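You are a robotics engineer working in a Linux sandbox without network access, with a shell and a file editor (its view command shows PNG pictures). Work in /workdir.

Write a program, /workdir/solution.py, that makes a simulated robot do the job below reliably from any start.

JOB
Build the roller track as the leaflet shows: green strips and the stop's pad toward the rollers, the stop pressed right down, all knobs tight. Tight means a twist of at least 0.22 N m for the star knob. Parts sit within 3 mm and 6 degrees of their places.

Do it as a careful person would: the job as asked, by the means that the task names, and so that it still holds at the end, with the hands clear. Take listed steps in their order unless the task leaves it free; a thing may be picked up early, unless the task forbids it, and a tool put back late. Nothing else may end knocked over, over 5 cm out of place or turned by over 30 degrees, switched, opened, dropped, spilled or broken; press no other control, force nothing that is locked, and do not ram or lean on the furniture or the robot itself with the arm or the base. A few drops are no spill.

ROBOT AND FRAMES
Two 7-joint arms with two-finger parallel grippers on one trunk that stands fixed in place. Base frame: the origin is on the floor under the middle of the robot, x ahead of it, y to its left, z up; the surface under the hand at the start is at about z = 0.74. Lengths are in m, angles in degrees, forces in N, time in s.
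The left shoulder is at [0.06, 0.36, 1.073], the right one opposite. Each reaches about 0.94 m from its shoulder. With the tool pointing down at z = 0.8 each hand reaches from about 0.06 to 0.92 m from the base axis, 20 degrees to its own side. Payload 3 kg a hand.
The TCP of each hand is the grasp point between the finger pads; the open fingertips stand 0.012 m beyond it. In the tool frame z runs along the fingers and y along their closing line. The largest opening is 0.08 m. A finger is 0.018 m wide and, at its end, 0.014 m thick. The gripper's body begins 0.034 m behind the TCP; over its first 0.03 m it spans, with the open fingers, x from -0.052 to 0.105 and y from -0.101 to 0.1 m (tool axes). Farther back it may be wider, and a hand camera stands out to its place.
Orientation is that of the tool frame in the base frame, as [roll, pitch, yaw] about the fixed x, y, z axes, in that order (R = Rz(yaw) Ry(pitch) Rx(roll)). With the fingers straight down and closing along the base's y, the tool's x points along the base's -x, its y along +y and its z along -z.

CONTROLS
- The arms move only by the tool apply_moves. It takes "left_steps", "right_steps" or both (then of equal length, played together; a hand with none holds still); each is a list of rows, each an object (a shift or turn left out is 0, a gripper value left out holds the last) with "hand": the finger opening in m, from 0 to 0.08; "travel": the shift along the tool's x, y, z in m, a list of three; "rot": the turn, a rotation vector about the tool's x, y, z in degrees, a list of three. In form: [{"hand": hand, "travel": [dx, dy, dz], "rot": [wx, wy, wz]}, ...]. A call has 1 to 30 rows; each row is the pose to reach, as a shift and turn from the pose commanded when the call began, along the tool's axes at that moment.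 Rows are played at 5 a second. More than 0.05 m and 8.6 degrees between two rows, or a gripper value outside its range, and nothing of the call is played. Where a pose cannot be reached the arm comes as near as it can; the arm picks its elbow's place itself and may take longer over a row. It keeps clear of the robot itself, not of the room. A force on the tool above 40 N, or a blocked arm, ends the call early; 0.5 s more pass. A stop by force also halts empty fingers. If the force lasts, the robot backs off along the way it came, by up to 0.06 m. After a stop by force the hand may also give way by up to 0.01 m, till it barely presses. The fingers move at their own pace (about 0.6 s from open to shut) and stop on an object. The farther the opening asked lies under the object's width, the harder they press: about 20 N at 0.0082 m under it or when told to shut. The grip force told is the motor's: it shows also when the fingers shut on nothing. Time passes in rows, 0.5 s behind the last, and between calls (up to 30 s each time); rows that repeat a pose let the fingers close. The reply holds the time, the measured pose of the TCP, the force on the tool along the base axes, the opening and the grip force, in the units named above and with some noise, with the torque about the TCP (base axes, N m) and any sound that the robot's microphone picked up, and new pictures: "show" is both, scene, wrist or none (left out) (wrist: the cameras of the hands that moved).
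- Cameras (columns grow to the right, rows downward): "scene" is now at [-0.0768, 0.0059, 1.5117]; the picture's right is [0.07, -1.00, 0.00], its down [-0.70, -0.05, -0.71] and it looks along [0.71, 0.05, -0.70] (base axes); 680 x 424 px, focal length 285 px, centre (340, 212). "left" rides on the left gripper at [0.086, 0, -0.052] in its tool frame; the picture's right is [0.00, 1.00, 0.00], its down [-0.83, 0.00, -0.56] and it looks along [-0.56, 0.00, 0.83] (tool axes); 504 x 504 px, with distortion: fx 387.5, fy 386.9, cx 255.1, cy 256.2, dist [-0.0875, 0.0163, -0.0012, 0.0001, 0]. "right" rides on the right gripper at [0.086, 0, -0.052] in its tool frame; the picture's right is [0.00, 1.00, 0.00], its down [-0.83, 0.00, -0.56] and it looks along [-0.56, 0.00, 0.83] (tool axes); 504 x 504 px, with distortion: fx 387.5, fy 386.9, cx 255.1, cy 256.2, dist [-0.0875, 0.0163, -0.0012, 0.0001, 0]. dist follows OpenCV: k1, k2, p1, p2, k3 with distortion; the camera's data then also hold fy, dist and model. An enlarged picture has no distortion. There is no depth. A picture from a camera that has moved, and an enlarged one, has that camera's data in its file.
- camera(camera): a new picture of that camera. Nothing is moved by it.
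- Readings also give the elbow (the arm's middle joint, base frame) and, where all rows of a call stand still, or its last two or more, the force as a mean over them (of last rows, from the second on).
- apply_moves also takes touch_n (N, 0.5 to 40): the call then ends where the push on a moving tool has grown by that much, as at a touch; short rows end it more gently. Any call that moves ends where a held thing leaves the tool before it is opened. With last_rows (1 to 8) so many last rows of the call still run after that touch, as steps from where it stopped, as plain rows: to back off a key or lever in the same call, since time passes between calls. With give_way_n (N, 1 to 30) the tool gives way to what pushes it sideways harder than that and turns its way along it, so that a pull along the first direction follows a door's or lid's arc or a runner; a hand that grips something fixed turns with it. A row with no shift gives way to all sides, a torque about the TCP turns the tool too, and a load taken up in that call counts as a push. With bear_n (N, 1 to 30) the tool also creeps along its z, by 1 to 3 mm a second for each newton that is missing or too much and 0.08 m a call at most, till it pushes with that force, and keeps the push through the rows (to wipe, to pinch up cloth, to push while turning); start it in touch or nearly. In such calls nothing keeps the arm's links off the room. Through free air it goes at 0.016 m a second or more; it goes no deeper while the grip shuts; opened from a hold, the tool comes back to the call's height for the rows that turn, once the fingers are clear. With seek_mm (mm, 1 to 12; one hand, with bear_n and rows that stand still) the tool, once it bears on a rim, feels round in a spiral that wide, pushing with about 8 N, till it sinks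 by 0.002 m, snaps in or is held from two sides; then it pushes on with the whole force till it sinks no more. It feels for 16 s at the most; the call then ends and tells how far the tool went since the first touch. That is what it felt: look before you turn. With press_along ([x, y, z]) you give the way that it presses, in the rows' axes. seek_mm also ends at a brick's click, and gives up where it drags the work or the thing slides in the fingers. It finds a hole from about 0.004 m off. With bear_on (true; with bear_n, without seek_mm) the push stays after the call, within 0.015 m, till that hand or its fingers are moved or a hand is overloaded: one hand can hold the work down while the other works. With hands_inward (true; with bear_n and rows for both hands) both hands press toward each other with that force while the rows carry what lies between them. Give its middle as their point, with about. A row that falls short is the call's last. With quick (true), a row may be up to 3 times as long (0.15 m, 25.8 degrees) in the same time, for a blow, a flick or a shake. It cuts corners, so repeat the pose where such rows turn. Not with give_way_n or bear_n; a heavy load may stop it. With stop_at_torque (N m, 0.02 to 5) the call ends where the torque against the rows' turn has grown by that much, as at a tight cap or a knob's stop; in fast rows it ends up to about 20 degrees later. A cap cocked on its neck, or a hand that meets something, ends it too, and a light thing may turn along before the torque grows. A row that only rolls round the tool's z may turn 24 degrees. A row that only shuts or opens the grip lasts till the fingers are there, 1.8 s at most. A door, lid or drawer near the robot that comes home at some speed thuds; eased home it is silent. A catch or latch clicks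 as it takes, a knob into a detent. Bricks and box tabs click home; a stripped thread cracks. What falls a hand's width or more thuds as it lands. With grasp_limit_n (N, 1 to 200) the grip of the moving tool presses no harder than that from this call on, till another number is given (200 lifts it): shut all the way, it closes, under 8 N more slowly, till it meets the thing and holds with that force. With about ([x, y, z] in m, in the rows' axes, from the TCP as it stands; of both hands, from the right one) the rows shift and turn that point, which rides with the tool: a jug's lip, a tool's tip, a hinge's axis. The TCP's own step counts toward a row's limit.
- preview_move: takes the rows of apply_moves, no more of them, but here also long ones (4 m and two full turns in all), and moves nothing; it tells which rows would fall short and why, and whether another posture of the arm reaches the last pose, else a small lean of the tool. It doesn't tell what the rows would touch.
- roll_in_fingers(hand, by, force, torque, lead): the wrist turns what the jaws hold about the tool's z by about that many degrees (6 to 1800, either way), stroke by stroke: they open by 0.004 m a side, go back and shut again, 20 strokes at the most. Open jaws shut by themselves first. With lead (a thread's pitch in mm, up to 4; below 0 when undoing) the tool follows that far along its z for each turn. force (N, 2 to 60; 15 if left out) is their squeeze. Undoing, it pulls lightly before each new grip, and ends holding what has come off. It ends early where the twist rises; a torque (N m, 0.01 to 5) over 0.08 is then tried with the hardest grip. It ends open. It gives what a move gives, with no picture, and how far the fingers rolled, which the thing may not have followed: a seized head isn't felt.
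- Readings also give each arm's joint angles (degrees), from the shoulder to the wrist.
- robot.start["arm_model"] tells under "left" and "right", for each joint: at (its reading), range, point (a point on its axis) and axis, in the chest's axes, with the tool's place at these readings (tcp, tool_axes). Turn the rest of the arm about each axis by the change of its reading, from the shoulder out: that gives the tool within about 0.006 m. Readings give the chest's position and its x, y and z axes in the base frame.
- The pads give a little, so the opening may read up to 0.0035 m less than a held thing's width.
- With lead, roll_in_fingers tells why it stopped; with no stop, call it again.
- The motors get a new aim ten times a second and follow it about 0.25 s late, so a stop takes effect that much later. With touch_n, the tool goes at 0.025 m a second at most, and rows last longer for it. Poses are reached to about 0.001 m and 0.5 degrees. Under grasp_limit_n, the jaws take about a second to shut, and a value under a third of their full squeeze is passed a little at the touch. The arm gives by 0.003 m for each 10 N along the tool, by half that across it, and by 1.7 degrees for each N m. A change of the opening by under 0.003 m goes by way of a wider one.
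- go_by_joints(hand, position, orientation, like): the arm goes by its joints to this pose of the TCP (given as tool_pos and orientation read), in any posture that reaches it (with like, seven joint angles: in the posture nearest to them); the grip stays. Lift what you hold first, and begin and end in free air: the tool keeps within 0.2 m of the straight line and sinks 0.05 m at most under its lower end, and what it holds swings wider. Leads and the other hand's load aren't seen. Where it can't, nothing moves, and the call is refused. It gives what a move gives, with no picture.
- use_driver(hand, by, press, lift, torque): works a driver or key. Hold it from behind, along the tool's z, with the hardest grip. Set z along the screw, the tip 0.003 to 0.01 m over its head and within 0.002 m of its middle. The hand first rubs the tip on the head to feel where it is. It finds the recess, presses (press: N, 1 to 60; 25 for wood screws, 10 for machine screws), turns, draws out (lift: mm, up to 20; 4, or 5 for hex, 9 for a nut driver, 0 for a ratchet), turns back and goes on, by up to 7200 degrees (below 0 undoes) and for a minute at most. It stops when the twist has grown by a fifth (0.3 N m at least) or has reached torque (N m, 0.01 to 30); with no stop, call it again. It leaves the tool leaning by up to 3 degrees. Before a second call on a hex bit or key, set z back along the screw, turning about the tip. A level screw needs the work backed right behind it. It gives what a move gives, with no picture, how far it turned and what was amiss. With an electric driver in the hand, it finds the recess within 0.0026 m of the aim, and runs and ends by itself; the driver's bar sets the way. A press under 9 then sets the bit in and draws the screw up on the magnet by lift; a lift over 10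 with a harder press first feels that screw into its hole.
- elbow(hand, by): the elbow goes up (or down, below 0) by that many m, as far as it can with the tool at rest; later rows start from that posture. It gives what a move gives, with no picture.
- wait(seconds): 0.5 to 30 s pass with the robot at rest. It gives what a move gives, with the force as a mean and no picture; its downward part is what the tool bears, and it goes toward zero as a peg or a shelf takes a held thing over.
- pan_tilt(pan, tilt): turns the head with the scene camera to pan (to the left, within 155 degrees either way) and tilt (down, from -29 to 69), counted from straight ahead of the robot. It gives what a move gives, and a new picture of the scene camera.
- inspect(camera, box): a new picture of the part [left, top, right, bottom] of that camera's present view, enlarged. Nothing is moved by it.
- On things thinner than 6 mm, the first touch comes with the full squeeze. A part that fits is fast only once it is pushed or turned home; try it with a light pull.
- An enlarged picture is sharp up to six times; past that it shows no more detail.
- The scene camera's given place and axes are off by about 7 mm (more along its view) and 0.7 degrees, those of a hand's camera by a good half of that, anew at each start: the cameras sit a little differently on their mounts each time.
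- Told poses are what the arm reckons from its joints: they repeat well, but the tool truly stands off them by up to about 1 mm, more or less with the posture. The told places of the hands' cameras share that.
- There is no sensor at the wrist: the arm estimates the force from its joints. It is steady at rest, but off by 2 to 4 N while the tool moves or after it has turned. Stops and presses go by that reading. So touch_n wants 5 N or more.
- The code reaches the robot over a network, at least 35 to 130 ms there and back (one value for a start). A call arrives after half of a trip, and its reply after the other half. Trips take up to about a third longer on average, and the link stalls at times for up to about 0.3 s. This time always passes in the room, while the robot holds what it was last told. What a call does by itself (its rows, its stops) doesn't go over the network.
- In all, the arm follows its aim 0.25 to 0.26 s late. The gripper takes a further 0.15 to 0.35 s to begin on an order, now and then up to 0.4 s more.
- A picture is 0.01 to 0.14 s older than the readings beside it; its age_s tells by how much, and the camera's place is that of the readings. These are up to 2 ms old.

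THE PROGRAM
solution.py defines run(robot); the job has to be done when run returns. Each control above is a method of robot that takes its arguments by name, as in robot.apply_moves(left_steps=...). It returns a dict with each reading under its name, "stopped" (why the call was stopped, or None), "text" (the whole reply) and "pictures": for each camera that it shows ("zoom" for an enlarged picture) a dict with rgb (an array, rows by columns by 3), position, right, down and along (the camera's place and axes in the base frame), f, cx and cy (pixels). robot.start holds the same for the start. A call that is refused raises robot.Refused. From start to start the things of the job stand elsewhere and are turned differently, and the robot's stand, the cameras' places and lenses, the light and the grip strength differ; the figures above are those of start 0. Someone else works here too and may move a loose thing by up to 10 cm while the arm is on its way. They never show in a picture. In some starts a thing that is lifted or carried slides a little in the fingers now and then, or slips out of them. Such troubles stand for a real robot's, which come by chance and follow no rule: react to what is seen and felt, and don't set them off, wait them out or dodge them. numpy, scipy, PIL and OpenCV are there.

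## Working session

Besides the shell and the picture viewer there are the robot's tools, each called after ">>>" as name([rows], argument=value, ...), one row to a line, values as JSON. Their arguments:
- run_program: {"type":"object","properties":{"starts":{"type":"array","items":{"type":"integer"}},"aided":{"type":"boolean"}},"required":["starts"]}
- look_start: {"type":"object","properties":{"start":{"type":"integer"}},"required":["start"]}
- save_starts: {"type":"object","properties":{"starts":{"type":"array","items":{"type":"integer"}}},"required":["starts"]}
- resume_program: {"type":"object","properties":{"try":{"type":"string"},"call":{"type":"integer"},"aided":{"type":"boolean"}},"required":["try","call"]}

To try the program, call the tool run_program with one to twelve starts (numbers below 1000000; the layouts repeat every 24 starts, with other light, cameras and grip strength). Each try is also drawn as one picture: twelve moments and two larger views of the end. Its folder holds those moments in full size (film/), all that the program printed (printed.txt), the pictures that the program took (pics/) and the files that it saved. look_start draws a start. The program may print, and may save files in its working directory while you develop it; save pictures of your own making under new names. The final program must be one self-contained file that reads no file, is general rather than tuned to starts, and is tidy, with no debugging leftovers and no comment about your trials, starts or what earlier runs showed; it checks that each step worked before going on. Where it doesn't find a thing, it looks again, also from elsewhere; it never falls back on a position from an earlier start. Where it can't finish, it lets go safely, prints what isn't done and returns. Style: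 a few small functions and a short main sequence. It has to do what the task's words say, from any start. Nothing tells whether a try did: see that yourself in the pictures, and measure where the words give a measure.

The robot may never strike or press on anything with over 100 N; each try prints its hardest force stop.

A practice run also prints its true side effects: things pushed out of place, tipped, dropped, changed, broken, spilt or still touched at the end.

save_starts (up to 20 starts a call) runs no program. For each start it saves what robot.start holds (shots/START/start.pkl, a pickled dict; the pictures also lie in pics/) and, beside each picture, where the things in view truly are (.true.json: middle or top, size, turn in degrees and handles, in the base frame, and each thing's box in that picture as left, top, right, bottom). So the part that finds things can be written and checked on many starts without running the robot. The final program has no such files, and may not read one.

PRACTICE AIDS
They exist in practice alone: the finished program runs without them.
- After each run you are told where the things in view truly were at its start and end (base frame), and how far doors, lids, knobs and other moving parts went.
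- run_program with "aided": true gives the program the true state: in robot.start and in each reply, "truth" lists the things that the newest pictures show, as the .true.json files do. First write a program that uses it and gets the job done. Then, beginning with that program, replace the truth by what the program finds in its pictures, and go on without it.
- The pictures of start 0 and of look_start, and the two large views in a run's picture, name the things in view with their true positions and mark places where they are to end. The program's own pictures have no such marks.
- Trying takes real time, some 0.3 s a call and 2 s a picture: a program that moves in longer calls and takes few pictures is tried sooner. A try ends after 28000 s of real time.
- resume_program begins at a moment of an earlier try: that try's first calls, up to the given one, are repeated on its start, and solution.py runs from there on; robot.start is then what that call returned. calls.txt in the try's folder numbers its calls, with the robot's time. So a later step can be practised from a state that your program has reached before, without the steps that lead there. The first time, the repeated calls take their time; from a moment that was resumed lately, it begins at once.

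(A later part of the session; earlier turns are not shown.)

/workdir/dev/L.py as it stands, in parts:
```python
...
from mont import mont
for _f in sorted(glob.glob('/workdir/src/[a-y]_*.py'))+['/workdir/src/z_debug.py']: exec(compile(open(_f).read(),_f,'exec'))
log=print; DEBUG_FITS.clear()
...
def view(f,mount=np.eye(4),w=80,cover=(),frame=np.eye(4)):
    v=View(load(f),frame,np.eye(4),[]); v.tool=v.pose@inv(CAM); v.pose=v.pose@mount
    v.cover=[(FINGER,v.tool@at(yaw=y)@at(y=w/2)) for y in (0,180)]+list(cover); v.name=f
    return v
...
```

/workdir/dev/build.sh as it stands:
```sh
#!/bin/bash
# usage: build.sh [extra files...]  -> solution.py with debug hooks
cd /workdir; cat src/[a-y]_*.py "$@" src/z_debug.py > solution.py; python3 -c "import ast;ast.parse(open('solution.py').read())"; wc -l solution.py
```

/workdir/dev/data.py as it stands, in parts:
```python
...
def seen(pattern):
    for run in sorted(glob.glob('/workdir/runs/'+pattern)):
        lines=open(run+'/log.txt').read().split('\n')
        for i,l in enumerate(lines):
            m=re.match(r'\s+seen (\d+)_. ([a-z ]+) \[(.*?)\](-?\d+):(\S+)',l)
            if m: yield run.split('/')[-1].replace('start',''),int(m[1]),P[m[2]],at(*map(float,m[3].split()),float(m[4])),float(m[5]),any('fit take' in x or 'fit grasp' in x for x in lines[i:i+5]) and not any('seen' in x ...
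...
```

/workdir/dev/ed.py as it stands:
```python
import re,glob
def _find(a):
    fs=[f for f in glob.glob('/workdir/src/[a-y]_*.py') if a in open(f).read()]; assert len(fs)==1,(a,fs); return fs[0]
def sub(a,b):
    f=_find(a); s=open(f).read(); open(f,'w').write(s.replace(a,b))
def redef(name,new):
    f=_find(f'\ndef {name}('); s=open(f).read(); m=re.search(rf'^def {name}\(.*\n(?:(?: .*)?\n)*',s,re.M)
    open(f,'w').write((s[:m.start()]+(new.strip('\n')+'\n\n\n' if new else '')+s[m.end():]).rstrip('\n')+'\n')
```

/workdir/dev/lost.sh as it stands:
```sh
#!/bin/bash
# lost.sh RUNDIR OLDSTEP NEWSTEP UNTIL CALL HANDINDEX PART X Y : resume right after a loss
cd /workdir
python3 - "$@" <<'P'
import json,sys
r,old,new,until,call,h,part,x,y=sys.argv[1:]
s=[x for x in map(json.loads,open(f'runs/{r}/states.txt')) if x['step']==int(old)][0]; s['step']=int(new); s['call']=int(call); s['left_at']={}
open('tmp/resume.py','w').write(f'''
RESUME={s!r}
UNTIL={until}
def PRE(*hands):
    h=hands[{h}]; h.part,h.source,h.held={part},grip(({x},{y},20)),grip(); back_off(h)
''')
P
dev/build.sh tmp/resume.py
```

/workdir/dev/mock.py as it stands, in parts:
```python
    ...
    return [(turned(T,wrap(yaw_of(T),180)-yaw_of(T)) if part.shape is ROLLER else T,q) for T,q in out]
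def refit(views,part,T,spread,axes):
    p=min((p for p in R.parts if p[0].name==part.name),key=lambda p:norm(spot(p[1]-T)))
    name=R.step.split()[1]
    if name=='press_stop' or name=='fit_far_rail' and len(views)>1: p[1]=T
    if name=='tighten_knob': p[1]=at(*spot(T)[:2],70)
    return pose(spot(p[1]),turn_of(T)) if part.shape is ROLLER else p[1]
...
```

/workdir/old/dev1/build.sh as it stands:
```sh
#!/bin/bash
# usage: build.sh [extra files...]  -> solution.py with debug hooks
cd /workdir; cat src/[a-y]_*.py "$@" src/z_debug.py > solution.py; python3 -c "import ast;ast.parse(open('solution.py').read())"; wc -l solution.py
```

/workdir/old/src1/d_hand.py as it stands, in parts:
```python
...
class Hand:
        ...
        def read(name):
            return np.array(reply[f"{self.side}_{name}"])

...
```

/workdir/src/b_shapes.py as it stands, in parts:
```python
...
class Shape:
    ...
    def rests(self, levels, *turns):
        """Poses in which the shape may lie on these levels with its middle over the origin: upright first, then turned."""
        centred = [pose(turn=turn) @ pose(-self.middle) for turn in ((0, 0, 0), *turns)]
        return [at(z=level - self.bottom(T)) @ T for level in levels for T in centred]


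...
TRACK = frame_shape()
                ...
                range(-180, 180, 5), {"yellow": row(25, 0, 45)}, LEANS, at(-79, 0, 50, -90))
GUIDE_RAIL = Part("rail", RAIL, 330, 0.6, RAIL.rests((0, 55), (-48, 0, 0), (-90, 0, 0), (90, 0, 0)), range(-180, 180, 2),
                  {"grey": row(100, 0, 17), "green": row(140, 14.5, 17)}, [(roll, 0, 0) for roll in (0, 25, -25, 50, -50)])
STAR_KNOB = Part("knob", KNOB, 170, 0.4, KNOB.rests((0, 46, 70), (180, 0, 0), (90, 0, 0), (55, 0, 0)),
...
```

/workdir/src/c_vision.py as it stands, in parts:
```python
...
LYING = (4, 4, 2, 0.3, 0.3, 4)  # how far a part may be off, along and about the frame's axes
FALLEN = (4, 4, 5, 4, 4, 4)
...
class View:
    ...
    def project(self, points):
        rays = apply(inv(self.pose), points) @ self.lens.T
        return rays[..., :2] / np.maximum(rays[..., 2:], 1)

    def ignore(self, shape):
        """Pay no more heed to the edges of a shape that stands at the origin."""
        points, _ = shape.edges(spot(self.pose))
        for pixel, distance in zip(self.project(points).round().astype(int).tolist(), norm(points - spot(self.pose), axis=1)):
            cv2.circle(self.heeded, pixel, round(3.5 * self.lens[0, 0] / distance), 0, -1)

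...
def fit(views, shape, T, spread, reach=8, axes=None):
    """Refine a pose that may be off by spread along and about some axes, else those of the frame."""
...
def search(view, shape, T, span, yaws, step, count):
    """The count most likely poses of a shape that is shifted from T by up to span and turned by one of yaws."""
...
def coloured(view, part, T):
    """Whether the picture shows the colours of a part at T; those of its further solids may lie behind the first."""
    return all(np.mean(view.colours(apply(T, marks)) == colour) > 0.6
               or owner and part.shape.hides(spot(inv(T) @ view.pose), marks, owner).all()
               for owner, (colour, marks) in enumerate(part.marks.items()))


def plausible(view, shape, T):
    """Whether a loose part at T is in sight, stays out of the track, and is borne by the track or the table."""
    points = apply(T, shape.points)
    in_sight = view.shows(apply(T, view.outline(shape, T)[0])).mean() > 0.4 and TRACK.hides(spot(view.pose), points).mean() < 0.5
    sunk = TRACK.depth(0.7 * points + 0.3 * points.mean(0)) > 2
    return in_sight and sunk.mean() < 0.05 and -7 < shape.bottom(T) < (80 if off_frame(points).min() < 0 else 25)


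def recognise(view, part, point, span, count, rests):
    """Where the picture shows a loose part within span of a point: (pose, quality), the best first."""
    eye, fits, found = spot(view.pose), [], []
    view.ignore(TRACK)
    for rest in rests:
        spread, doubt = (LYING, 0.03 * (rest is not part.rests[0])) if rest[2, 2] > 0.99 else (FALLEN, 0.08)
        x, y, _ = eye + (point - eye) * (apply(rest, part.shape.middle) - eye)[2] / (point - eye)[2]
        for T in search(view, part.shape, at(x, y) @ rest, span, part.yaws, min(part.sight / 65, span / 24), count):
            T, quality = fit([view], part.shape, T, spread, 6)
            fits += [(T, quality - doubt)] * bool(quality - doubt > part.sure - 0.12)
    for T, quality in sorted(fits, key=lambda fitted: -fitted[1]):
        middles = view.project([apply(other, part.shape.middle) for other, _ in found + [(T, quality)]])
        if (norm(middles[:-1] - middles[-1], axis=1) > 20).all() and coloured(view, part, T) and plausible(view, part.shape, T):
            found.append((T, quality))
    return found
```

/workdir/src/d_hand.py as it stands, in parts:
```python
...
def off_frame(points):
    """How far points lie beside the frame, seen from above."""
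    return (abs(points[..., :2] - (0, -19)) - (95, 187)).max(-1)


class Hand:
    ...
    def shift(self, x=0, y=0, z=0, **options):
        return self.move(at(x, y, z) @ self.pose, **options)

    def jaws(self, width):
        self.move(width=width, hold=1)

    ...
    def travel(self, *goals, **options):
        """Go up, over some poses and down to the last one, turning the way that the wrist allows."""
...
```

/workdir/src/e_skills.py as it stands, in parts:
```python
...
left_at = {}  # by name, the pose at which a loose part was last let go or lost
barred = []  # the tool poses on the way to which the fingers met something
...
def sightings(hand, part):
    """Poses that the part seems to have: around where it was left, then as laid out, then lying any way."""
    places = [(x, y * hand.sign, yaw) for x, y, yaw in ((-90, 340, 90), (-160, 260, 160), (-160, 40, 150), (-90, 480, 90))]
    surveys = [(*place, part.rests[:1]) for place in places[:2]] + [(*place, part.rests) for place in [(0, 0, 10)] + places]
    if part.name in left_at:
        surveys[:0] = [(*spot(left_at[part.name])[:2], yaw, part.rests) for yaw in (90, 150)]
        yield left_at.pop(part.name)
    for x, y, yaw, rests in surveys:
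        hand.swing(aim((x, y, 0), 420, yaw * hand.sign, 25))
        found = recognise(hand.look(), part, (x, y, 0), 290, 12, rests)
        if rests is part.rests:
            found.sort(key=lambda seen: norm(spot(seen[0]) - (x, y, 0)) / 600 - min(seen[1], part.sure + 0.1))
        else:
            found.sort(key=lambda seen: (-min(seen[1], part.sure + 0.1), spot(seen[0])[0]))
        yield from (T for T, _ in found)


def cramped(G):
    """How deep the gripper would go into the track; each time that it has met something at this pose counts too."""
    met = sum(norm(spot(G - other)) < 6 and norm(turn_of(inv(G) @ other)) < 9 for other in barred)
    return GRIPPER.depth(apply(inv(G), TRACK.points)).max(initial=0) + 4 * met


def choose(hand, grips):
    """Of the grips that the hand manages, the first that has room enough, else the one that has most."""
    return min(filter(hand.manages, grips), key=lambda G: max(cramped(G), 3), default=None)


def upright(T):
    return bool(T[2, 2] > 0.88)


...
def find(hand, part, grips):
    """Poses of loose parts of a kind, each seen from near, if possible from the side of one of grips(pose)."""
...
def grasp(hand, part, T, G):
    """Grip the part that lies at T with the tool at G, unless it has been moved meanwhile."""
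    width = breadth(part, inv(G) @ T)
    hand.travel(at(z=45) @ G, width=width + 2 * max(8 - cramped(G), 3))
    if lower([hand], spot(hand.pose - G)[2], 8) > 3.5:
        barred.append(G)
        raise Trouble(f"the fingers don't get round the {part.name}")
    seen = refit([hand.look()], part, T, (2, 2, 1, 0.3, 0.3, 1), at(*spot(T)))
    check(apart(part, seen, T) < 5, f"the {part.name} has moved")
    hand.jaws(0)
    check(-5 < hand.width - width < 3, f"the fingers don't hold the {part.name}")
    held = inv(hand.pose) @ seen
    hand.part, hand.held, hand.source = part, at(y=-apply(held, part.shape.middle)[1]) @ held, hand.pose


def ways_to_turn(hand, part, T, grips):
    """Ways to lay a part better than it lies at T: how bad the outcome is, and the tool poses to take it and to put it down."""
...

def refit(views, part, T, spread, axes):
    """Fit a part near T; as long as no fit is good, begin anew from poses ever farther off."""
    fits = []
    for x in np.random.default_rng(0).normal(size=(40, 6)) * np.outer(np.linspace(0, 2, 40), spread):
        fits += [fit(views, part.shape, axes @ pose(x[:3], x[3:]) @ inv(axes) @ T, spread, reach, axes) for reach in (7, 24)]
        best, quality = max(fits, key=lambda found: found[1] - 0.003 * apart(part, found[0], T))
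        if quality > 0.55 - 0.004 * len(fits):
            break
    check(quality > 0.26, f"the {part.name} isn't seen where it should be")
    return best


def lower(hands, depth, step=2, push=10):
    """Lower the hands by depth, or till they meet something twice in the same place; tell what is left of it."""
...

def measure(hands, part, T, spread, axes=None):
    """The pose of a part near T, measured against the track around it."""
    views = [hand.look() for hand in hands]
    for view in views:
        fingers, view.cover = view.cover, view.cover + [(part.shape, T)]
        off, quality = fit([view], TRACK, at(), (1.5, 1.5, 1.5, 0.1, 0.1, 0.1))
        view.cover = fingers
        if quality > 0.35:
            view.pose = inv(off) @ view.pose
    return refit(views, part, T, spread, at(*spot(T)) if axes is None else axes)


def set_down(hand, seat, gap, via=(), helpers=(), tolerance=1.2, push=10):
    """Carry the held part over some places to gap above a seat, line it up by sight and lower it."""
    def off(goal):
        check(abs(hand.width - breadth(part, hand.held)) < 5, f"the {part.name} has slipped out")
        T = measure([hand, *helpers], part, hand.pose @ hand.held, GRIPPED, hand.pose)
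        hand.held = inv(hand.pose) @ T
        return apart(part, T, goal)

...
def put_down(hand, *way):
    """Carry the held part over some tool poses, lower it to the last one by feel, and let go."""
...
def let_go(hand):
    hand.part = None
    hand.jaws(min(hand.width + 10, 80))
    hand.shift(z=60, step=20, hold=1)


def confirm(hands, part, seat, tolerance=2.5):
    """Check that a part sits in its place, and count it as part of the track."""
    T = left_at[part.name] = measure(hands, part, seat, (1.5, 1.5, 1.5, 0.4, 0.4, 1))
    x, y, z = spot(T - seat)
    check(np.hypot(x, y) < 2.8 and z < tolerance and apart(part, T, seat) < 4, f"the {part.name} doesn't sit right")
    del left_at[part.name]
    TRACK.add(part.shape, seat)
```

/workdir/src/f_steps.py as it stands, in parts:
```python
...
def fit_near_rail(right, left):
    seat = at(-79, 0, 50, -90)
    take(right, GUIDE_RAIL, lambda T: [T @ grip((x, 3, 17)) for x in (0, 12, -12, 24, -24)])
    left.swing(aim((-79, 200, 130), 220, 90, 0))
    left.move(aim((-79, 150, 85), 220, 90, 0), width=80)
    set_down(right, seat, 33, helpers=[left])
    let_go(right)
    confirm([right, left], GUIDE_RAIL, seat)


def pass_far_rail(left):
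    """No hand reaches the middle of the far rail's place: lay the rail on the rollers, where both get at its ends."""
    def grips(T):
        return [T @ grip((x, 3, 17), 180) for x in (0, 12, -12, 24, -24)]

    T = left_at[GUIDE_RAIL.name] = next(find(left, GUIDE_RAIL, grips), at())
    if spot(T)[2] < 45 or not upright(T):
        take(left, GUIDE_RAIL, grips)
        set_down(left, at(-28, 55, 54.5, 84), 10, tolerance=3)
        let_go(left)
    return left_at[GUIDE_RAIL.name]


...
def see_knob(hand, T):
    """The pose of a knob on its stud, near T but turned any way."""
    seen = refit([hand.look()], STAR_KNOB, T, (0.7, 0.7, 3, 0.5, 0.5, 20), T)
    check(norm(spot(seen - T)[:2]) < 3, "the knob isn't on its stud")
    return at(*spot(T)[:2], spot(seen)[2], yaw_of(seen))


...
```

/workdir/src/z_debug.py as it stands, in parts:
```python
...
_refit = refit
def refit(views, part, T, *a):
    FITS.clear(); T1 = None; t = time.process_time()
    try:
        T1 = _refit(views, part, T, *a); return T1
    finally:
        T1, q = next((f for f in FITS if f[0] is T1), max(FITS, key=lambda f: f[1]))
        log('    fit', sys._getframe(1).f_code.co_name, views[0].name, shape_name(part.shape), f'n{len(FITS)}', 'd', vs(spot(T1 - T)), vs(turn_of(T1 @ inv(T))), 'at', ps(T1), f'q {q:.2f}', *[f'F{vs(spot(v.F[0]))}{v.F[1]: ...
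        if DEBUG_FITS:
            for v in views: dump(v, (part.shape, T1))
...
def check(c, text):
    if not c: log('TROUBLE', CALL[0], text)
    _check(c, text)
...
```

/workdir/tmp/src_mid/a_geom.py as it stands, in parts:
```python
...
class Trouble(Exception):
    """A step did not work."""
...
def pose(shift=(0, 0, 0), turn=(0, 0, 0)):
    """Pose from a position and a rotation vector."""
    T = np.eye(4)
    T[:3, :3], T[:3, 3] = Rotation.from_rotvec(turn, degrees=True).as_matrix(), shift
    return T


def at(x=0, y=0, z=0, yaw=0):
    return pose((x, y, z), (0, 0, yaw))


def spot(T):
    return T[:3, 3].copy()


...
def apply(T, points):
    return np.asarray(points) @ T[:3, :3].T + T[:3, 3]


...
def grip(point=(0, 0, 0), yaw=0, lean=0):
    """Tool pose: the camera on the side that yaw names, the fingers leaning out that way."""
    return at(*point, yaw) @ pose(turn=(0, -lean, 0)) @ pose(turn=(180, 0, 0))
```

View /workdir/tmp/m.jpg

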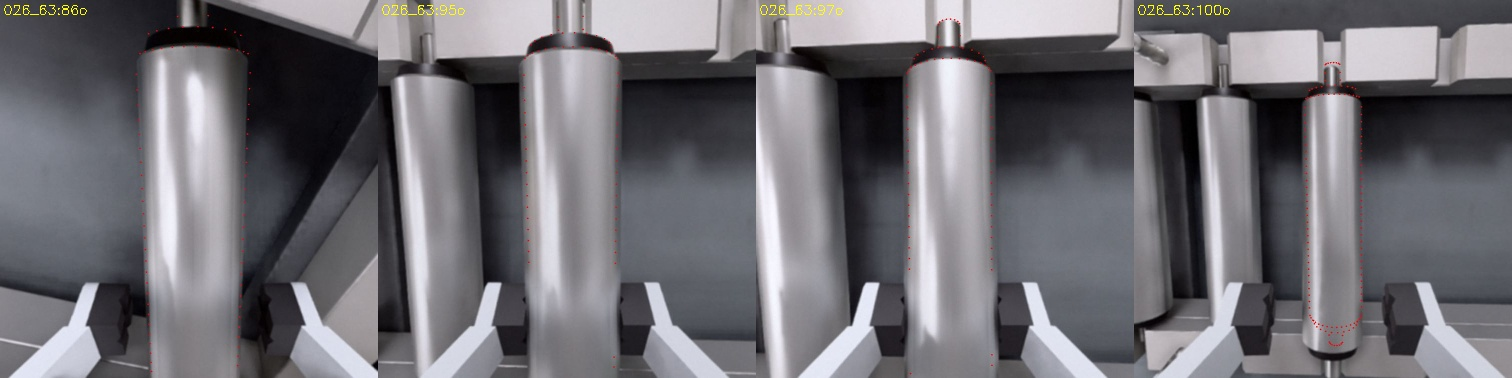

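```bash
cd /workdir/dev && python3 - <<'E'
from ed import *
sub("def refit(views, part, T, spread, axes):","def refit(views, part, T, spread, axes=None, least=0.26):")
sub('''    fits = []
    for x in np.random''','''    axes, fits = at(*spot(T)) if axes is None else axes, []
    for x in np.random''')
sub("check(quality > 0.26, f","check(quality > least, f")
sub("if quality > 0.55 - 0.004 * len(fits):","if quality > max(0.55 - 0.004 * len(fits), least):")
sub("def measure(hands, part, T, spread, axes=None):","def measure(hands, part, T, spread, **options):")
sub("return refit(views, part, T, spread, at(*spot(T)) if axes is None else axes)","return refit(views, part, T, spread, **options)")
sub("GRIPPED, hand.pose)","GRIPPED, axes=hand.pose)")
sub("0.3, 0.3, 1), at(*spot(T)))","0.3, 0.3, 1))")
sub("0.5, 0.5, 20), T)","0.5, 0.5, 20))")
sub("(1.5, 1.5, 1.5, 0.4, 0.4, 1))","(1.5, 1.5, 1.5, 0.4, 0.4, 1), least=0.4)")
z=open('/workdir/src/z_debug.py').read()
z=z.replace("def refit(views, part, T, *a):","def refit(views, part, T, *a, **k):").replace("_refit(views, part, T, *a)","_refit(views, part, T, *a, **k)")
open('/workdir/src/z_debug.py','w').write(z)
E
sed -i 's/def refit(views,part,T,spread,axes)/def refit(views,part,T,spread,**k)/' mock.py; ./lost.sh 025_start55 11 11 13 188 0 GUIDE_RAIL -230 229
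```

```text
1062 solution.py
```

>>> resume_program(try="025_start55", call=188)

```text
start 55: the program ran to its end; ended at 668 s after 132 calls; force stops 0; side effects: none; picture: runs/027_start55/film.png
truly, at the start (base frame, m): steel roller middle [0.826, 0.338, 0.76], turned -92.0 degrees; steel roller middle [0.823, 0.222, 0.76], turned -92.0 degrees; steel roller middle [0.819, -0.257, 0.76], turned -74.0 degrees; steel roller middle [0.836, -0.313, 0.76], turned -74.0 degrees; brake roller middle [0.825, 0.28, 0.76], turned -92.0 degrees; steel roller middle [0.852, -0.369, 0.76], turned -74.0 degrees; guide rail middle [0.598, 0.239, 0.75], turned -105.0 degrees; guide rail middle [0.592, -0.342, 0.75], turned -98.0 degrees; star knob middle [0.669, -0.423, 0.751], turned -91.0 degrees; star knob middle [0.829, -0.507, 0.751], turned -114.0 degrees; star knob middle [0.788, -0.449, 0.751], turned -96.0 degrees; star knob middle [0.727, -0.465, 0.751], turned -113.0 degrees; end stop middle [0.721, 0.465, 0.766], turned -129.0 degrees; roller cradle middle [0.836, -0.313, 0.749], turned -74.0 degrees
truly, at the end (base frame, m): steel roller middle [0.827, 0.152, 0.78], turned -90.0 degrees; steel roller middle [0.827, 0.096, 0.78], turned -90.0 degrees; steel roller middle [0.827, -0.128, 0.78], turned -90.0 degrees; steel roller middle [0.828, -0.016, 0.78], turned -90.0 degrees; brake roller middle [0.828, -0.072, 0.78], turned -90.0 degrees; steel roller middle [0.826, 0.04, 0.78], turned -90.0 degrees; guide rail middle [0.903, 0.012, 0.8], turned 90.0 degrees; guide rail middle [0.701, -0.083, 0.75], turned -96.0 degrees; star knob middle [0.669, -0.423, 0.751], turned -91.0 degrees; star knob middle [0.829, -0.507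, 0.751], turned -114.0 degrees; star knob middle [0.788, -0.449, 0.751], turned -96.0 degrees; star knob middle [0.727, -0.465, 0.751], turned -113.0 degrees; end stop middle [0.827, -0.174, 0.802], turned -90.0 degrees; roller cradle middle [0.836, -0.313, 0.749], turned -74.0 degrees; roller cradle middle [0.825, 0.282, 0.749], turned -92.0 degrees
fit_near_rail: stopped in row 21 (right hand): the held thing left the tool; the commanded pose is now the measured one
fit_near_rail: the fingers don't get round the rail
fit_near_rail: the fingers don't get round the rail
fit_near_rail: the fingers don't get round the rail
Not done: fit_near_rail, pass_knob, start_knob, tighten_knob
```

```bash
cd /workdir; dev/lb '027*' 0 999 | cut -c1-150
```

```text
 #1 l 327.6 [-171.1 213.2 81.8] 103.9 0.6 F [-0.4 -0.1 -0.7] w 0 22.5
 #2 r 328.6 [-174.2 -388.2 258.5] -90 0.1 F [-2.5 1.7 1] w 79.9 0
 #191 l 330 [-198.6 201.1 81.9] 103.7 0.5 F [-0.8 -0.6 -0.5] w 10.1 0.1
 #192 l 331.3 [-198.6 201.2 141.7] 103.7 0.5 F [0.4 -0.3 -0.7] w 10.1 0
STEP 11 fit_far_rail left call 192 08:14:14
 #193 l 332.7 [-198 201.6 200.5] 103.8 0.6 F [-0.4 -0.5 -0.8] w 79.9 0.1
 #194 l 334.2 [-199.9 399.8 259.6] 90 0.3 F [0.2 -0.3 -1] w 79.9 0
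 #195 l 338 [-208.6 217.6 252.6] -180 25.7 F [-0.4 0.9 0.2] w 79.9 0
 seen 0196_l rail [-228.6 228.3 8.9]-104:0.83 up[0 -0.8 0.6]
 #197 l 349.3 [-214.4 223.4 255.5] 150.2 25 F [0.6 -0.8 -1.4] w 79.9 0
 seen 0198_l rail [-228.6 227.7 8.7]-104:0.85 up[0 -0.8 0.6]
 #199 l 361.9 [-219.9 226.1 63.5] -104.1 0.3 F [-0.3 -0.4 0.7] w 48.1 0.1
 #200 l 364.3 [-220 226.1 17.6] -104.1 0.3 F [0 -0.2 -1] w 48.1 0.1
  grasp 0201_l RAIL n2 d [-0.4 0.1 0.8] [-0.2 -0.2 -0.1] at [-229.1 227.8 9.5] [-36.7 47 -95.9] q 0.95
 #202 l 366.3 [-220.1 226 17.6] -104.1 0.3 F [-0.4 -0.2 -0.7] w 32 32.8
 #203 l 368.5 [-218.9 225.5 47.1] -103.9 24.5 F [-2.6 -0.4 -2.2] w 32 33.2
 #204 l 370.3 [-219 225 26.2] -103.9 24.9 F [-0.8 0.7 -1.1] w 32 33.1
 #205 l 371.9 [-219.2 225.4 26.3] -103.9 24.9 F [-0.7 -0.6 2.1] w 42.1 0
 #206 l 373.3 [-219 225.9 85.6] -103.9 24.9 F [0.4 -0.4 1.1] w 42.1 0.2
 #207 l 380.1 [-218.6 218.2 265.6] 75.9 25.3 F [2.7 2.7 -0.4] w 79.9 0
 seen 0208_l rail [-223.1 226.2 0.2]-104:0.99
 #209 l 394 [-219.3 225.7 62] 76.2 0.3 F [2.3 1.3 -0.2] w 43.9 0
 #210 l 396.4 [-219 225.6 17.5] 76.2 0.3 F [0.6 2.1 0.3] w 43.9 0.1
  grasp 0211_l RAIL n2 d [0 0 -0.2] [0 0 -0.1] at [-223.1 226.2 0] [0 0 -103.9] q 0.99
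 #212 l 397.8 [-219.5 225.8 17.4] 76.2 0.1 F [0.2 0.3 -0.8] w 27.4 32.6
 #213 l 404.4 [-31.4 54.8 116.3] -96.5 0.3 F [-1 -0.1 -2.4] w 27.4 33.2
 #214 l 405.3 [-31.2 54.4 102.1] -96 0.2 F [-0.5 0 -1.6] w 27.4 33
  m 0215_l RAIL n2 d [0.6 0 0.5] [0.2 -0.3 0.2] at [-27.7 54.6 85.2] [0 -0.5 84] q 0.96 F[0 0.1 -0.2]0.63
 #216 l 407.1 [-31.3 55.1 81.6] -96.1 0.2 F [-2 -0.3 -1.6] w 27.4 32.9
  m 0217_l RAIL n2 d [0.1 0 -0.2] [0 -0.2 0.1] at [-27.7 55.1 64.5] [-0.4 -0.4 84] q 0.96 F[-0.1 -0.3 0.3]0.57
 #218 l 409.3 [-31.6 54.6 72] -96.1 0.2 F [-1.4 0.2 1.1] w 27.4 33
  m 0219_l RAIL n2 d [-0.2 0 -0.4] [0.1 -0.1 0] at [-28.1 54.8 54.5] [-0.2 -0.9 84] q 0.98 F[0.2 -0.9 0]0.56
 #220 l 411.5 [-31.8 55 71.9] -96.1 0.1 F [-0.2 -1.1 -0.9] w 37.4 0.1
 #221 l 413 [-31.7 55.2 130.4] -96.1 0.4 F [0.8 -0.5 -1.6] w 37.4 0.1
 #222 l 414.5 [-31.6 54.9 200.2] -96.1 0.6 F [1.2 0.2 0.1] w 79.7 0.1
 #223 l 422.1 [-21.7 215.8 217] -6.2 32.2 F [1.7 -0.3 -3.1] w 79.7 0.1
 #224 r 424.1 [-55.4 -104 213.6] -6 32.7 F [-2 0.4 0.3] w 79.9 0
 #225 l 425.3 [-25.7 185.4 155.6] -6.2 32.2 F [2.3 1.2 -2] w 79.7 0
 #225 r 425.3 [-53.3 -74.5 154.7] -6.3 32.8 F [-1.5 -0.1 1] w 79.9 0
  m 0226_l RAIL n2 d [0.1 3 -0.4] [-0.1 0.2 0] at [-28 57.8 54.1] [-0.1 -0.7 84] q 0.92 F[0.4 -0.3 -0.2]0.72 F[0.2 -0.3 -0.1]0.66
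 #228 l 427 [-25.4 187.6 116.1] -6.6 32.2 F [2.2 1.2 -2.8] w 79.7 0
 #228 r 427 [-51.9 -69.2 113.9] -6.5 32.6 F [-1.7 0.5 0.7] w 79.9 0
 #229 l 428.8 [-25.9 186.7 85.9] -6.7 32.2 F [0.3 -1.3 1.2] w 79.7 0.1
 #229 r 428.8 [-52.1 -69.4 84.2] -6.6 32.6 F [0.1 -1.1 -1] w 79.9 0.1
 #230 l 431.7 [-24.7 178.6 85.8] -5.8 32.1 F [3 14.1 0.2] w 79.9 1.1
 #230 r 431.7 [-49.4 -60.2 83.2] -6.3 32.1 F [-2.3 -13.3 -0.5] w 80.1 0
 #231 l 438.3 [33 143 119.5] -2.1 32 F [0.7 13.7 0.8] w 79.9 1.1
 #231 r 438.3 [25.2 -96.4 116.7] -2.7 32 F [-1.6 -14.7 -1.9] w 80.1 0.2
 #232 l 441.6 [69 119.8 119.1] 0 31.5 F [-0.3 15.7 0.3] w 80.1 1
 #232 r 441.6 [70.8 -119.1 115.8] -0.4 32.1 F [1.5 -16 -1.4] w 80.1 0.5
  m 0233_l RAIL n2 d [1.2 1.2 -0.6] [0.3 1 0.4] at [80.2 1.2 87.4] [1 0.5 90.4] q 0.82 F[-0.1 -0.3 -0.4]0.66 F[0.1 0 -0.5]0.52
 #235 l 444.2 [68.4 118.8 113.2] 0 31.5 F [0.3 15.2 0] w 80.1 1.3
 #235 r 444.2 [69.4 -120.1 111.3] -0.4 32.1 F [0.7 -16 -1.4] w 80.1 0.3
  m 0236_l RAIL n2 d [-0.4 -0.1 0.6] [-0.2 0 -0.2] at [79.2 0 82.1] [0.9 0.6 90.2] q 0.82 F[0 -0.4 -0.4]0.77 F[-0.2 0.1 -0.4]0.57
 #238 l 446.1 [68.8 119.1 112.6] 0 31.6 F [1.2 14.7 1] w 80.1 1.3
 #238 r 446.1 [69.4 -119.9 111.3] -0.4 32.1 F [0.8 -16.6 -2.5] w 80.1 0.3
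  m 0239_l RAIL n2 d [-0.1 -0.1 0.4] [-0.1 0.1 -0.1] at [79.5 0.2 81.9] [0.8 0.7 90.1] q 0.84 F[0 -0.2 -0.3]0.80 F[-0.2 0.1 -0.6]0.58
 #241 l 448 [68.8 118.9 112.6] 0 31.6 F [1.6 14.2 0] w 80.1 1
 #241 r 448 [68.4 -120.1 111.8] -0.4 32.2 F [0.3 -15.9 -1.9] w 80.1 0.6
  m 0242_l RAIL n2 d [-0.1 0 0.1] [0 0 -0.3] at [79.3 0 82.2] [0.7 0.8 89.8] q 0.83 F[-0.6 -0.2 -0.2]0.74 F[-0.1 0.1 -0.4]0.70
 #244 l 449.7 [67.9 118.7 112.8] 0 31.6 F [1.7 15 -1.2] w 80.1 1.3
 #244 r 449.7 [68.5 -120.2 111.7] -0.4 32.1 F [-0.1 -16.8 -1.4] w 80.1 0.7
  m 0245_l RAIL n2 d [0.4 -0.1 -0.3] [-0.1 0 0.2] at [78.8 -0.3 82.1] [0.6 0.9 90] q 0.81 F[-0.7 -0.3 0.1]0.69 F[-0.1 0.1 -0.4]0.61
 #247 l 453 [67.9 118.8 105.1] -0.1 31.7 F [2.4 14.9 0] w 80.1 0.8
 #247 r 453 [68.4 -120.3 103.7] -0.4 32.1 F [-0.3 -16.4 -1.1] w 80.1 0.7
  m 0248_l RAIL n2 d [0.2 0.1 0.2] [0 0 0] at [78.9 0 74.4] [0.6 0.8 89.9] q 0.87 F[-0.6 -0.2 -0.1]0.74 F[0.1 0.1 -0.6]0.59
 #250 l 456.2 [68.2 118.8 88.4] 0.1 31.8 F [0 16.8 -1] w 80.1 0.7
 #250 r 456.2 [68.8 -120.3 86.6] -0.3 32.1 F [-0.1 -16.1 -1.6] w 80.1 0.5
 #251 l 459.9 [46.1 127.6 138.4] 0 32.2 F [-0.7 0.6 -1.2] w 79.7 0.1
 #251 r 459.9 [47 -130.1 137.2] 0.1 32.7 F [0.5 0.7 -1.2] w 79.9 0.1
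  m 0252_l RAIL n2 d [-0.2 -0.4 -1.3] [0 0.1 0.1] at [78.8 -0.4 48.7] [0.1 0 90.1] q 0.69 F[-0.1 0.1 0.5]0.71 F[0.3 -0.2 -0.4]0.70
STEP 12 fit_near_rail right call 253 08:17:25
 #254 l 461.9 [45.8 127.7 199] 0 32 F [0.1 0.3 -1.3] w 79.7 0
 #255 l 464.5 [-200.4 399.7 260.4] 90 0.1 F [-1.5 0.7 -0.5] w 79.7 0
 #256 r 465.6 [46.4 -128.8 200.7] 0.1 32.7 F [0.4 1 0.3] w 79.9 0.1
 #257 r 468.1 [-200.4 -400.2 260] -90 0.1 F [-1.5 1.9 -0.5] w 79.9 0
 #258 r 469.8 [-89.5 -350.2 331.6] -90.4 25.1 F [-3.3 2.6 -1.1] w 79.9 0
 seen 0259_r rail [-237 -353.3 -0.5]-98:0.92
 #260 r 478.5 [-234.3 -348.5 253] -97.2 25.1 F [-1.6 1.3 -1.1] w 79.9 0
 seen 0261_r rail [-236.8 -353.4 -0.3]-98:1.00
 #262 r 491.9 [-234.3 -355.2 61.9] -97.6 0.3 F [-2.6 2.2 1.3] w 43.9 0.1
 #263 r 494.2 [-233.7 -355.1 16.3] -97.6 0.3 F [1.5 0.2 -1.1] w 43.9 0
  grasp 0264_r RAIL n2 d [-0.5 0.1 -0.4] [0 0 0] at [-237.3 -353.3 -0.6] [0 0 -97.8] q 0.94
 #265 r 495.6 [-234 -355 16.3] -97.7 0.3 F [0.8 1.3 -1.5] w 27.4 32.7
 #266 l 498.1 [-79.8 238.1 260.8] 90 0.2 F [-2 -0.3 1.4] w 79.7 0.1
 #267 l 499.1 [-78.7 186.4 215] 89.9 0.1 F [-1.9 0.5 0.1] w 79.7 0
 #268 r 503.7 [-76.9 -5.9 120.4] -89.9 0.3 F [3.4 0.7 -1.7] w 0 24.4 stopped in row 21 (right hand): the held thing left the tool; the commanded pose 
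TROUBLE 268 stopped in row 21 (right hand): the held thing left the tool; the commanded pose is now the measured one
 #269 l 504.7 [-78.8 186.9 215.4] 89.9 0.2 F [-0.6 0.3 -0.8] w 79.7 0.1
 #270 l 506.8 [-78 186 275.5] 89.9 0.2 F [-1.1 0.4 0.6] w 79.7 0
 #271 r 508.1 [-77.1 -5.7 120.4] -89.9 0.3 F [0.2 0 -1.2] w 10.1 0
 #272 r 509.4 [-76.9 -5.8 180.4] -89.9 0.2 F [0.3 -0.5 -1.5] w 10.1 0
 #273 l 511.2 [-199.7 400.2 260.3] 89.8 0.2 F [0 -0.8 0.8] w 79.7 0.1
 #274 r 512.5 [-76.8 -5.7 200] -89.9 0.2 F [1.6 -0.2 -1.9] w 79.9 0
 #275 r 515 [-200.7 -400.6 260] -90 0.1 F [1.8 0.4 -2.6] w 79.9 0.1
 #276 r 518.2 [-147.4 -177.6 252.6] -150 25.2 F [-2.4 0.9 0.8] w 79.9 0.1
 seen 0277_r rail
 #278 r 528 [-155.9 -190 331.7] -89.9 25.3 F [-0.6 -0.1 -1.5] w 79.9 0
 seen 0279_r rail [-127.5 -94.7 0.1]-96:0.98
 #280 r 561.8 [-211.5 -94.8 236.8] -0.2 45.2 F [3.3 -1.3 -1.4] w 79.9 0.1
 seen 0281_r rail [-128 -95.1 -0.2]-96:0.97
 #282 r 575.4 [-122.6 -71 62.4] -95.8 0.2 F [2.5 -0.6 -1.3] w 33.5 0
 #283 r 577.1 [-122.6 -70.2 44.2] -95.7 0.1 F [-3.6 -0.2 1.4] w 33.3 0.1 TOUCH
 #284 r 578.2 [-122.5 -71.3 44] -95.7 0.2 F [0 -0.5 -0.3] w 33.1 0.2 TOUCH
 #285 l 579.1 [-199.9 399.8 259.8] 89.8 0.2 F [-0.3 -0.1 0.8] w 79.7 0
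 #286 l 580.5 [-200.5 399.4 319.8] 89.8 0.3 F [-1.4 0.2 0.8] w 79.7 0
 #287 r 581.6 [-126.5 -70.8 43.9] -95.7 0.4 F [-12.3 -2.3 3.5] w 41.2 0
 #288 r 582.9 [-121.8 -71 102.7] -95.7 0.2 F [-0.1 1.2 0.2] w 43.2 0.1
 #289 l 583.9 [-199.5 400.4 259.7] 89.8 0.2 F [-2.3 0.1 1.7] w 79.7 0
 #290 r 585 [-122.1 -71.3 200.1] -95.7 0.2 F [-0.3 0.1 0.3] w 79.9 0
 #291 r 586.7 [-200.8 -400.5 260.3] -89.9 0.3 F [1 1.3 -0.5] w 79.9 0
 #292 r 588.4 [-89.6 -349.6 332] -90.1 25.1 F [-0.9 0.5 -3] w 79.9 0.1
 seen 0293_r rail [-128.2 -94.8 -0.2]-96:0.79
 #294 r 598.9 [-213.4 -95.3 236.9] 0.2 44.9 F [0.5 -1.7 -0.4] w 79.9 0.1
 seen 0295_r rail [-127.9 -95 -0.2]-96:0.96
 #296 r 613.4 [-123.4 -83.8 61.6] -95.8 0.2 F [1 1.3 -1.3] w 33.8 0.1
 #297 r 615.1 [-123.2 -83.6 43.4] -95.7 0.2 F [0.1 0.5 -0.5] w 33.8 0 TOUCH
 #298 r 616.1 [-123.7 -83.5 42.1] -95.9 0.3 F [-0.3 -0.1 1.7] w 33.8 0.1 TOUCH
 #299 r 617.2 [-122.8 -84.2 42.2] -95.9 0.4 F [-3.5 -2.2 1.1] w 33.7 0.1 TOUCH
 #300 l 618.2 [-199.9 399.9 260.1] 89.8 0.2 F [-0.4 0 0.4] w 79.7 0
 #301 l 619.5 [-200 399.6 319.9] 89.8 0.3 F [-0.9 0 -0.7] w 79.7 0.1
 #302 r 620.9 [-126.9 -83.6 42] -96.1 0.4 F [-14.6 -5.5 5.6] w 41.6 0
 #303 r 622.2 [-122.5 -82.7 101.7] -96 0.3 F [-0.5 -0.5 1] w 43.6 0
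 #304 l 623.1 [-199.9 399.6 260.4] 89.8 0.2 F [-0.7 -0.7 1.3] w 79.7 0.1
 #305 r 624.3 [-123.3 -83.3 199.8] -96 0.3 F [0 -0.8 -0.5] w 79.6 0
 #306 r 626.7 [-199.2 -398.2 259.9] -90 0.2 F [-0.8 0.2 1.8] w 79.6 0.1
 #307 r 629.1 [-90.1 -349.7 331.7] -90 25 F [-1.4 -1.1 0.6] w 79.6 0
 seen 0308_r rail [-128.4 -94.7 -0.1]-96:0.75
 #309 r 640.3 [-213.1 -95.6 236.3] 0.3 45.2 F [0.2 -2.5 0.2] w 79.6 0.1
 seen 0310_r rail [-128 -95.3 -0.3]-96:0.97
 #311 r 655.8 [-121.9 -71.7 61.7] -96 0.1 F [-1.1 -1.1 2.4] w 34 0
 #312 r 657.6 [-122.1 -71.1 44.8] -96 0.5 F [-1.4 0.6 0.4] w 34 0 TOUCH
 #313 r 658.7 [-121.9 -71 44.9] -96 0.6 F [-1 -1.2 0.3] w 33.8 0.1 TOUCH
 #314 l 659.6 [-200 399.8 259.9] 89.8 0.2 F [-1.1 -0.1 0.7] w 79.7 0
 #315 l 661 [-200.3 399.7 319.6] 89.8 0.3 F [-1 0.6 1.6] w 79.7 0.1
 #316 r 662.3 [-125.9 -70.4 45.4] -96 0.4 F [-11.4 -3.3 3.9] w 42.5 0.1
 #317 r 663.8 [-122.5 -71.1 104.8] -95.9 0.3 F [0.6 -2 -1.6] w 43.9 0.1
 #318 l 664.8 [-199.5 399.7 260.2] 89.8 0.2 F [-2.1 1.1 0.5] w 79.7 0.1
 #319 r 666.1 [-123.2 -70.9 199.6] -95.9 0.2 F [-0.5 0.3 0.2] w 79.9 0.2
 #320 r 667.8 [-200.7 -400.7 259.9] -90.1 0.1 F [1.4 -1.8 -0.9] w 79.9 0
END 320 08:22:13
```

```bash
cd /workdir/dev && python3 - <<'E'
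from ed import *
redef('take','''
def rake(hand, part, T):
    """With the shut fingers, draw a part away from the near side or an end of the frame."""
    x, y, _ = apply(T, part.shape.middle)
    start, way = (at(-104, y, 23, 180), 58) if x < -95 else (at(x, 200 * np.sign(y) - 19, 23, 90 * np.sign(y)), 24)
    G = choose(hand, [start @ grip(lean=lean) for lean in (0, -12, -24)])
    check(G is not None, f"the {part.name} lies too near the frame")
    hand.travel(at(z=60) @ G, width=0)
    lower([hand], 60, 6)
    hand.shift(*start[:3, :3] @ (way, 0, -3), step=6)
    hand.shift(z=60)
    left_at[part.name] = pose(way * start[:3, 0] / 2) @ T


def take(hand, part, grips, tries_left=6):
    """Find a part and take it with one of grips(pose); if it lies badly, first rake it clear or turn it over."""
    check(tries_left, f"the {part.name} stays lying badly")
    for T in find(hand, part, grips):
        G, put = choose(hand, grips(T) * upright(T)), None
        if G is None:
            _, G, put = min(ways_to_turn(hand, part, T, grips), key=lambda way: way[0], default=[None] * 3)
        if G is None:
            continue
        if cramped(G) > 7 and 0 < off_frame(apply(T, part.shape.middle)) < 70:
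            rake(hand, part, T)
        elif put is None:
            return grasp(hand, part, T, G)
        else:
            grasp(hand, part, T, G)
            put_down(hand, put)
        return take(hand, part, grips, tries_left - 1)
    raise Trouble(f"no loose {part.name} is found within reach")
''')
redef('recognise','''
def recognise(view, part, point, span, count, rests):
    """Where the picture shows loose parts of a kind within span of a point: (pose, quality), the best first."""
    eye, fits, found = spot(view.pose), [], []
    view.ignore(TRACK)
    for rest in rests:
        spread, doubt = (LYING, 0.03 * (rest is not part.rests[0])) if rest[2, 2] > 0.99 else (FALLEN, 0.08)
        x, y, _ = eye + (point - eye) * (apply(rest, part.shape.middle) - eye)[2] / (point - eye)[2]
        for T in search(view, part.shape, at(x, y) @ rest, span, part.yaws, min(part.sight / 65, span / 16), count):
            T, quality = fit([view], part.shape, T, spread, 6)
            if quality - doubt > part.sure - 0.12 and coloured(view, part, T) and plausible(view, part.shape, T):
                fits.append((T, quality - doubt))
        if span < part.sight / 2 and any(quality > part.sure + 0.22 for _, quality in fits):
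            break
    for T, quality in sorted(fits, key=lambda fitted: -fitted[1]):
        middles = view.project([apply(other, part.shape.middle) for other, _ in found + [(T, quality)]])
        if (norm(middles[:-1] - middles[-1], axis=1) > 20).all():
            found.append((T, quality))
    return found
''')
sub("spot(seen[0])[0]))","norm(spot(seen[0]) + (500, 0, 0))))")
sub("RAIL.rests((0, 55), (-48, 0, 0), (-90, 0, 0), (90, 0, 0)), range(-180, 180, 2),\n                  {","RAIL.rests((0, 55), (-48, 0, 0), (-90, 0, 0), (90, 0, 0), (0, 9, 0), (0, -9, 0)),\n                  range(-180, 180, 2), {")
sub("set_down(right, seat, 33, helpers=[left])","set_down(right, seat, 33, [(-200, 0)] * bool(spot(right.pose)[0] < -150), [left])")
sub("set_down(left, at(-28, 55, 54.5, 84), 10, tolerance=3)","set_down(left, at(-28, 55, 54.5, 84), 10, [(-250, 120)], tolerance=3)")
sub('''    hand.part = None
    hand.jaws(min(hand.width + 10, 80))
''','''    hand.jaws(min(hand.width + (10 if hand.part else 4), 80))
    hand.part = None
''')
sub('''        barred.append(G)
''','''        barred.append(G)
        left_at[part.name] = T
''')
E
./lost.sh 027_start55 12 12 14 268 1 GUIDE_RAIL -234 -355
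```

```text
1085 solution.py
```

```bash
cd /workdir && grep -n 'left the tool' runs/027_start55/calls.txt | cut -c1-120; wc -l runs/027_start55/calls.txt
```

```text
320 runs/027_start55/calls.txt
```

>>> resume_program(try="027_start55", call=268)

```text
start 55: the program ran to its end; ended at 2241 s after 276 calls; force stops 0; side effects: none; picture: runs/028_start55/film.png
truly, at the start (base frame, m): steel roller middle [0.826, 0.338, 0.76], turned -92.0 degrees; steel roller middle [0.823, 0.222, 0.76], turned -92.0 degrees; steel roller middle [0.819, -0.257, 0.76], turned -74.0 degrees; steel roller middle [0.836, -0.313, 0.76], turned -74.0 degrees; brake roller middle [0.825, 0.28, 0.76], turned -92.0 degrees; steel roller middle [0.852, -0.369, 0.76], turned -74.0 degrees; guide rail middle [0.598, 0.239, 0.75], turned -105.0 degrees; guide rail middle [0.592, -0.342, 0.75], turned -98.0 degrees; star knob middle [0.669, -0.423, 0.751], turned -91.0 degrees; star knob middle [0.829, -0.507, 0.751], turned -114.0 degrees; star knob middle [0.788, -0.449, 0.751], turned -96.0 degrees; star knob middle [0.727, -0.465, 0.751], turned -113.0 degrees; end stop middle [0.721, 0.465, 0.766], turned -129.0 degrees; roller cradle middle [0.836, -0.313, 0.749], turned -74.0 degrees
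truly, at the end (base frame, m): steel roller middle [0.827, 0.152, 0.78], turned -90.0 degrees; steel roller middle [0.827, 0.096, 0.78], turned -90.0 degrees; steel roller middle [0.827, -0.128, 0.78], turned -90.0 degrees; steel roller middle [0.828, -0.016, 0.78], turned -90.0 degrees; brake roller middle [0.828, -0.072, 0.78], turned -90.0 degrees; steel roller middle [0.826, 0.04, 0.78], turned -90.0 degrees; guide rail middle [0.903, 0.012, 0.8], turned 90.0 degrees; guide rail middle [0.617, -0.222, 0.754], turned -13.0 degrees; star knob middle [0.669, -0.423, 0.751], turned -91.0 degrees; star knob middle [0.829, -0.507, 0.751], turned -114.0 degrees; star knob middle [0.788, -0.449, 0.751], turned -96.0 degrees; star knob middle [0.727, -0.465, 0.751], turned -113.0 degrees; end stop middle [0.827, -0.174, 0.802], turned -90.0 degrees; roller cradle middle [0.84, -0.313, 0.749], turned -76.0 degrees; roller cradle middle [0.825, 0.282, 0.749], turned -92.0 degrees
fit_near_rail: stopped in row 11 (right hand): the held thing left the tool; the commanded pose is now the measured one
fit_near_rail: the rail stays lying badly
fit_near_rail: no loose rail is found within reach
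fit_near_rail: no loose rail is found within reach
Not done: fit_near_rail, pass_knob, start_knob, tighten_knob
```

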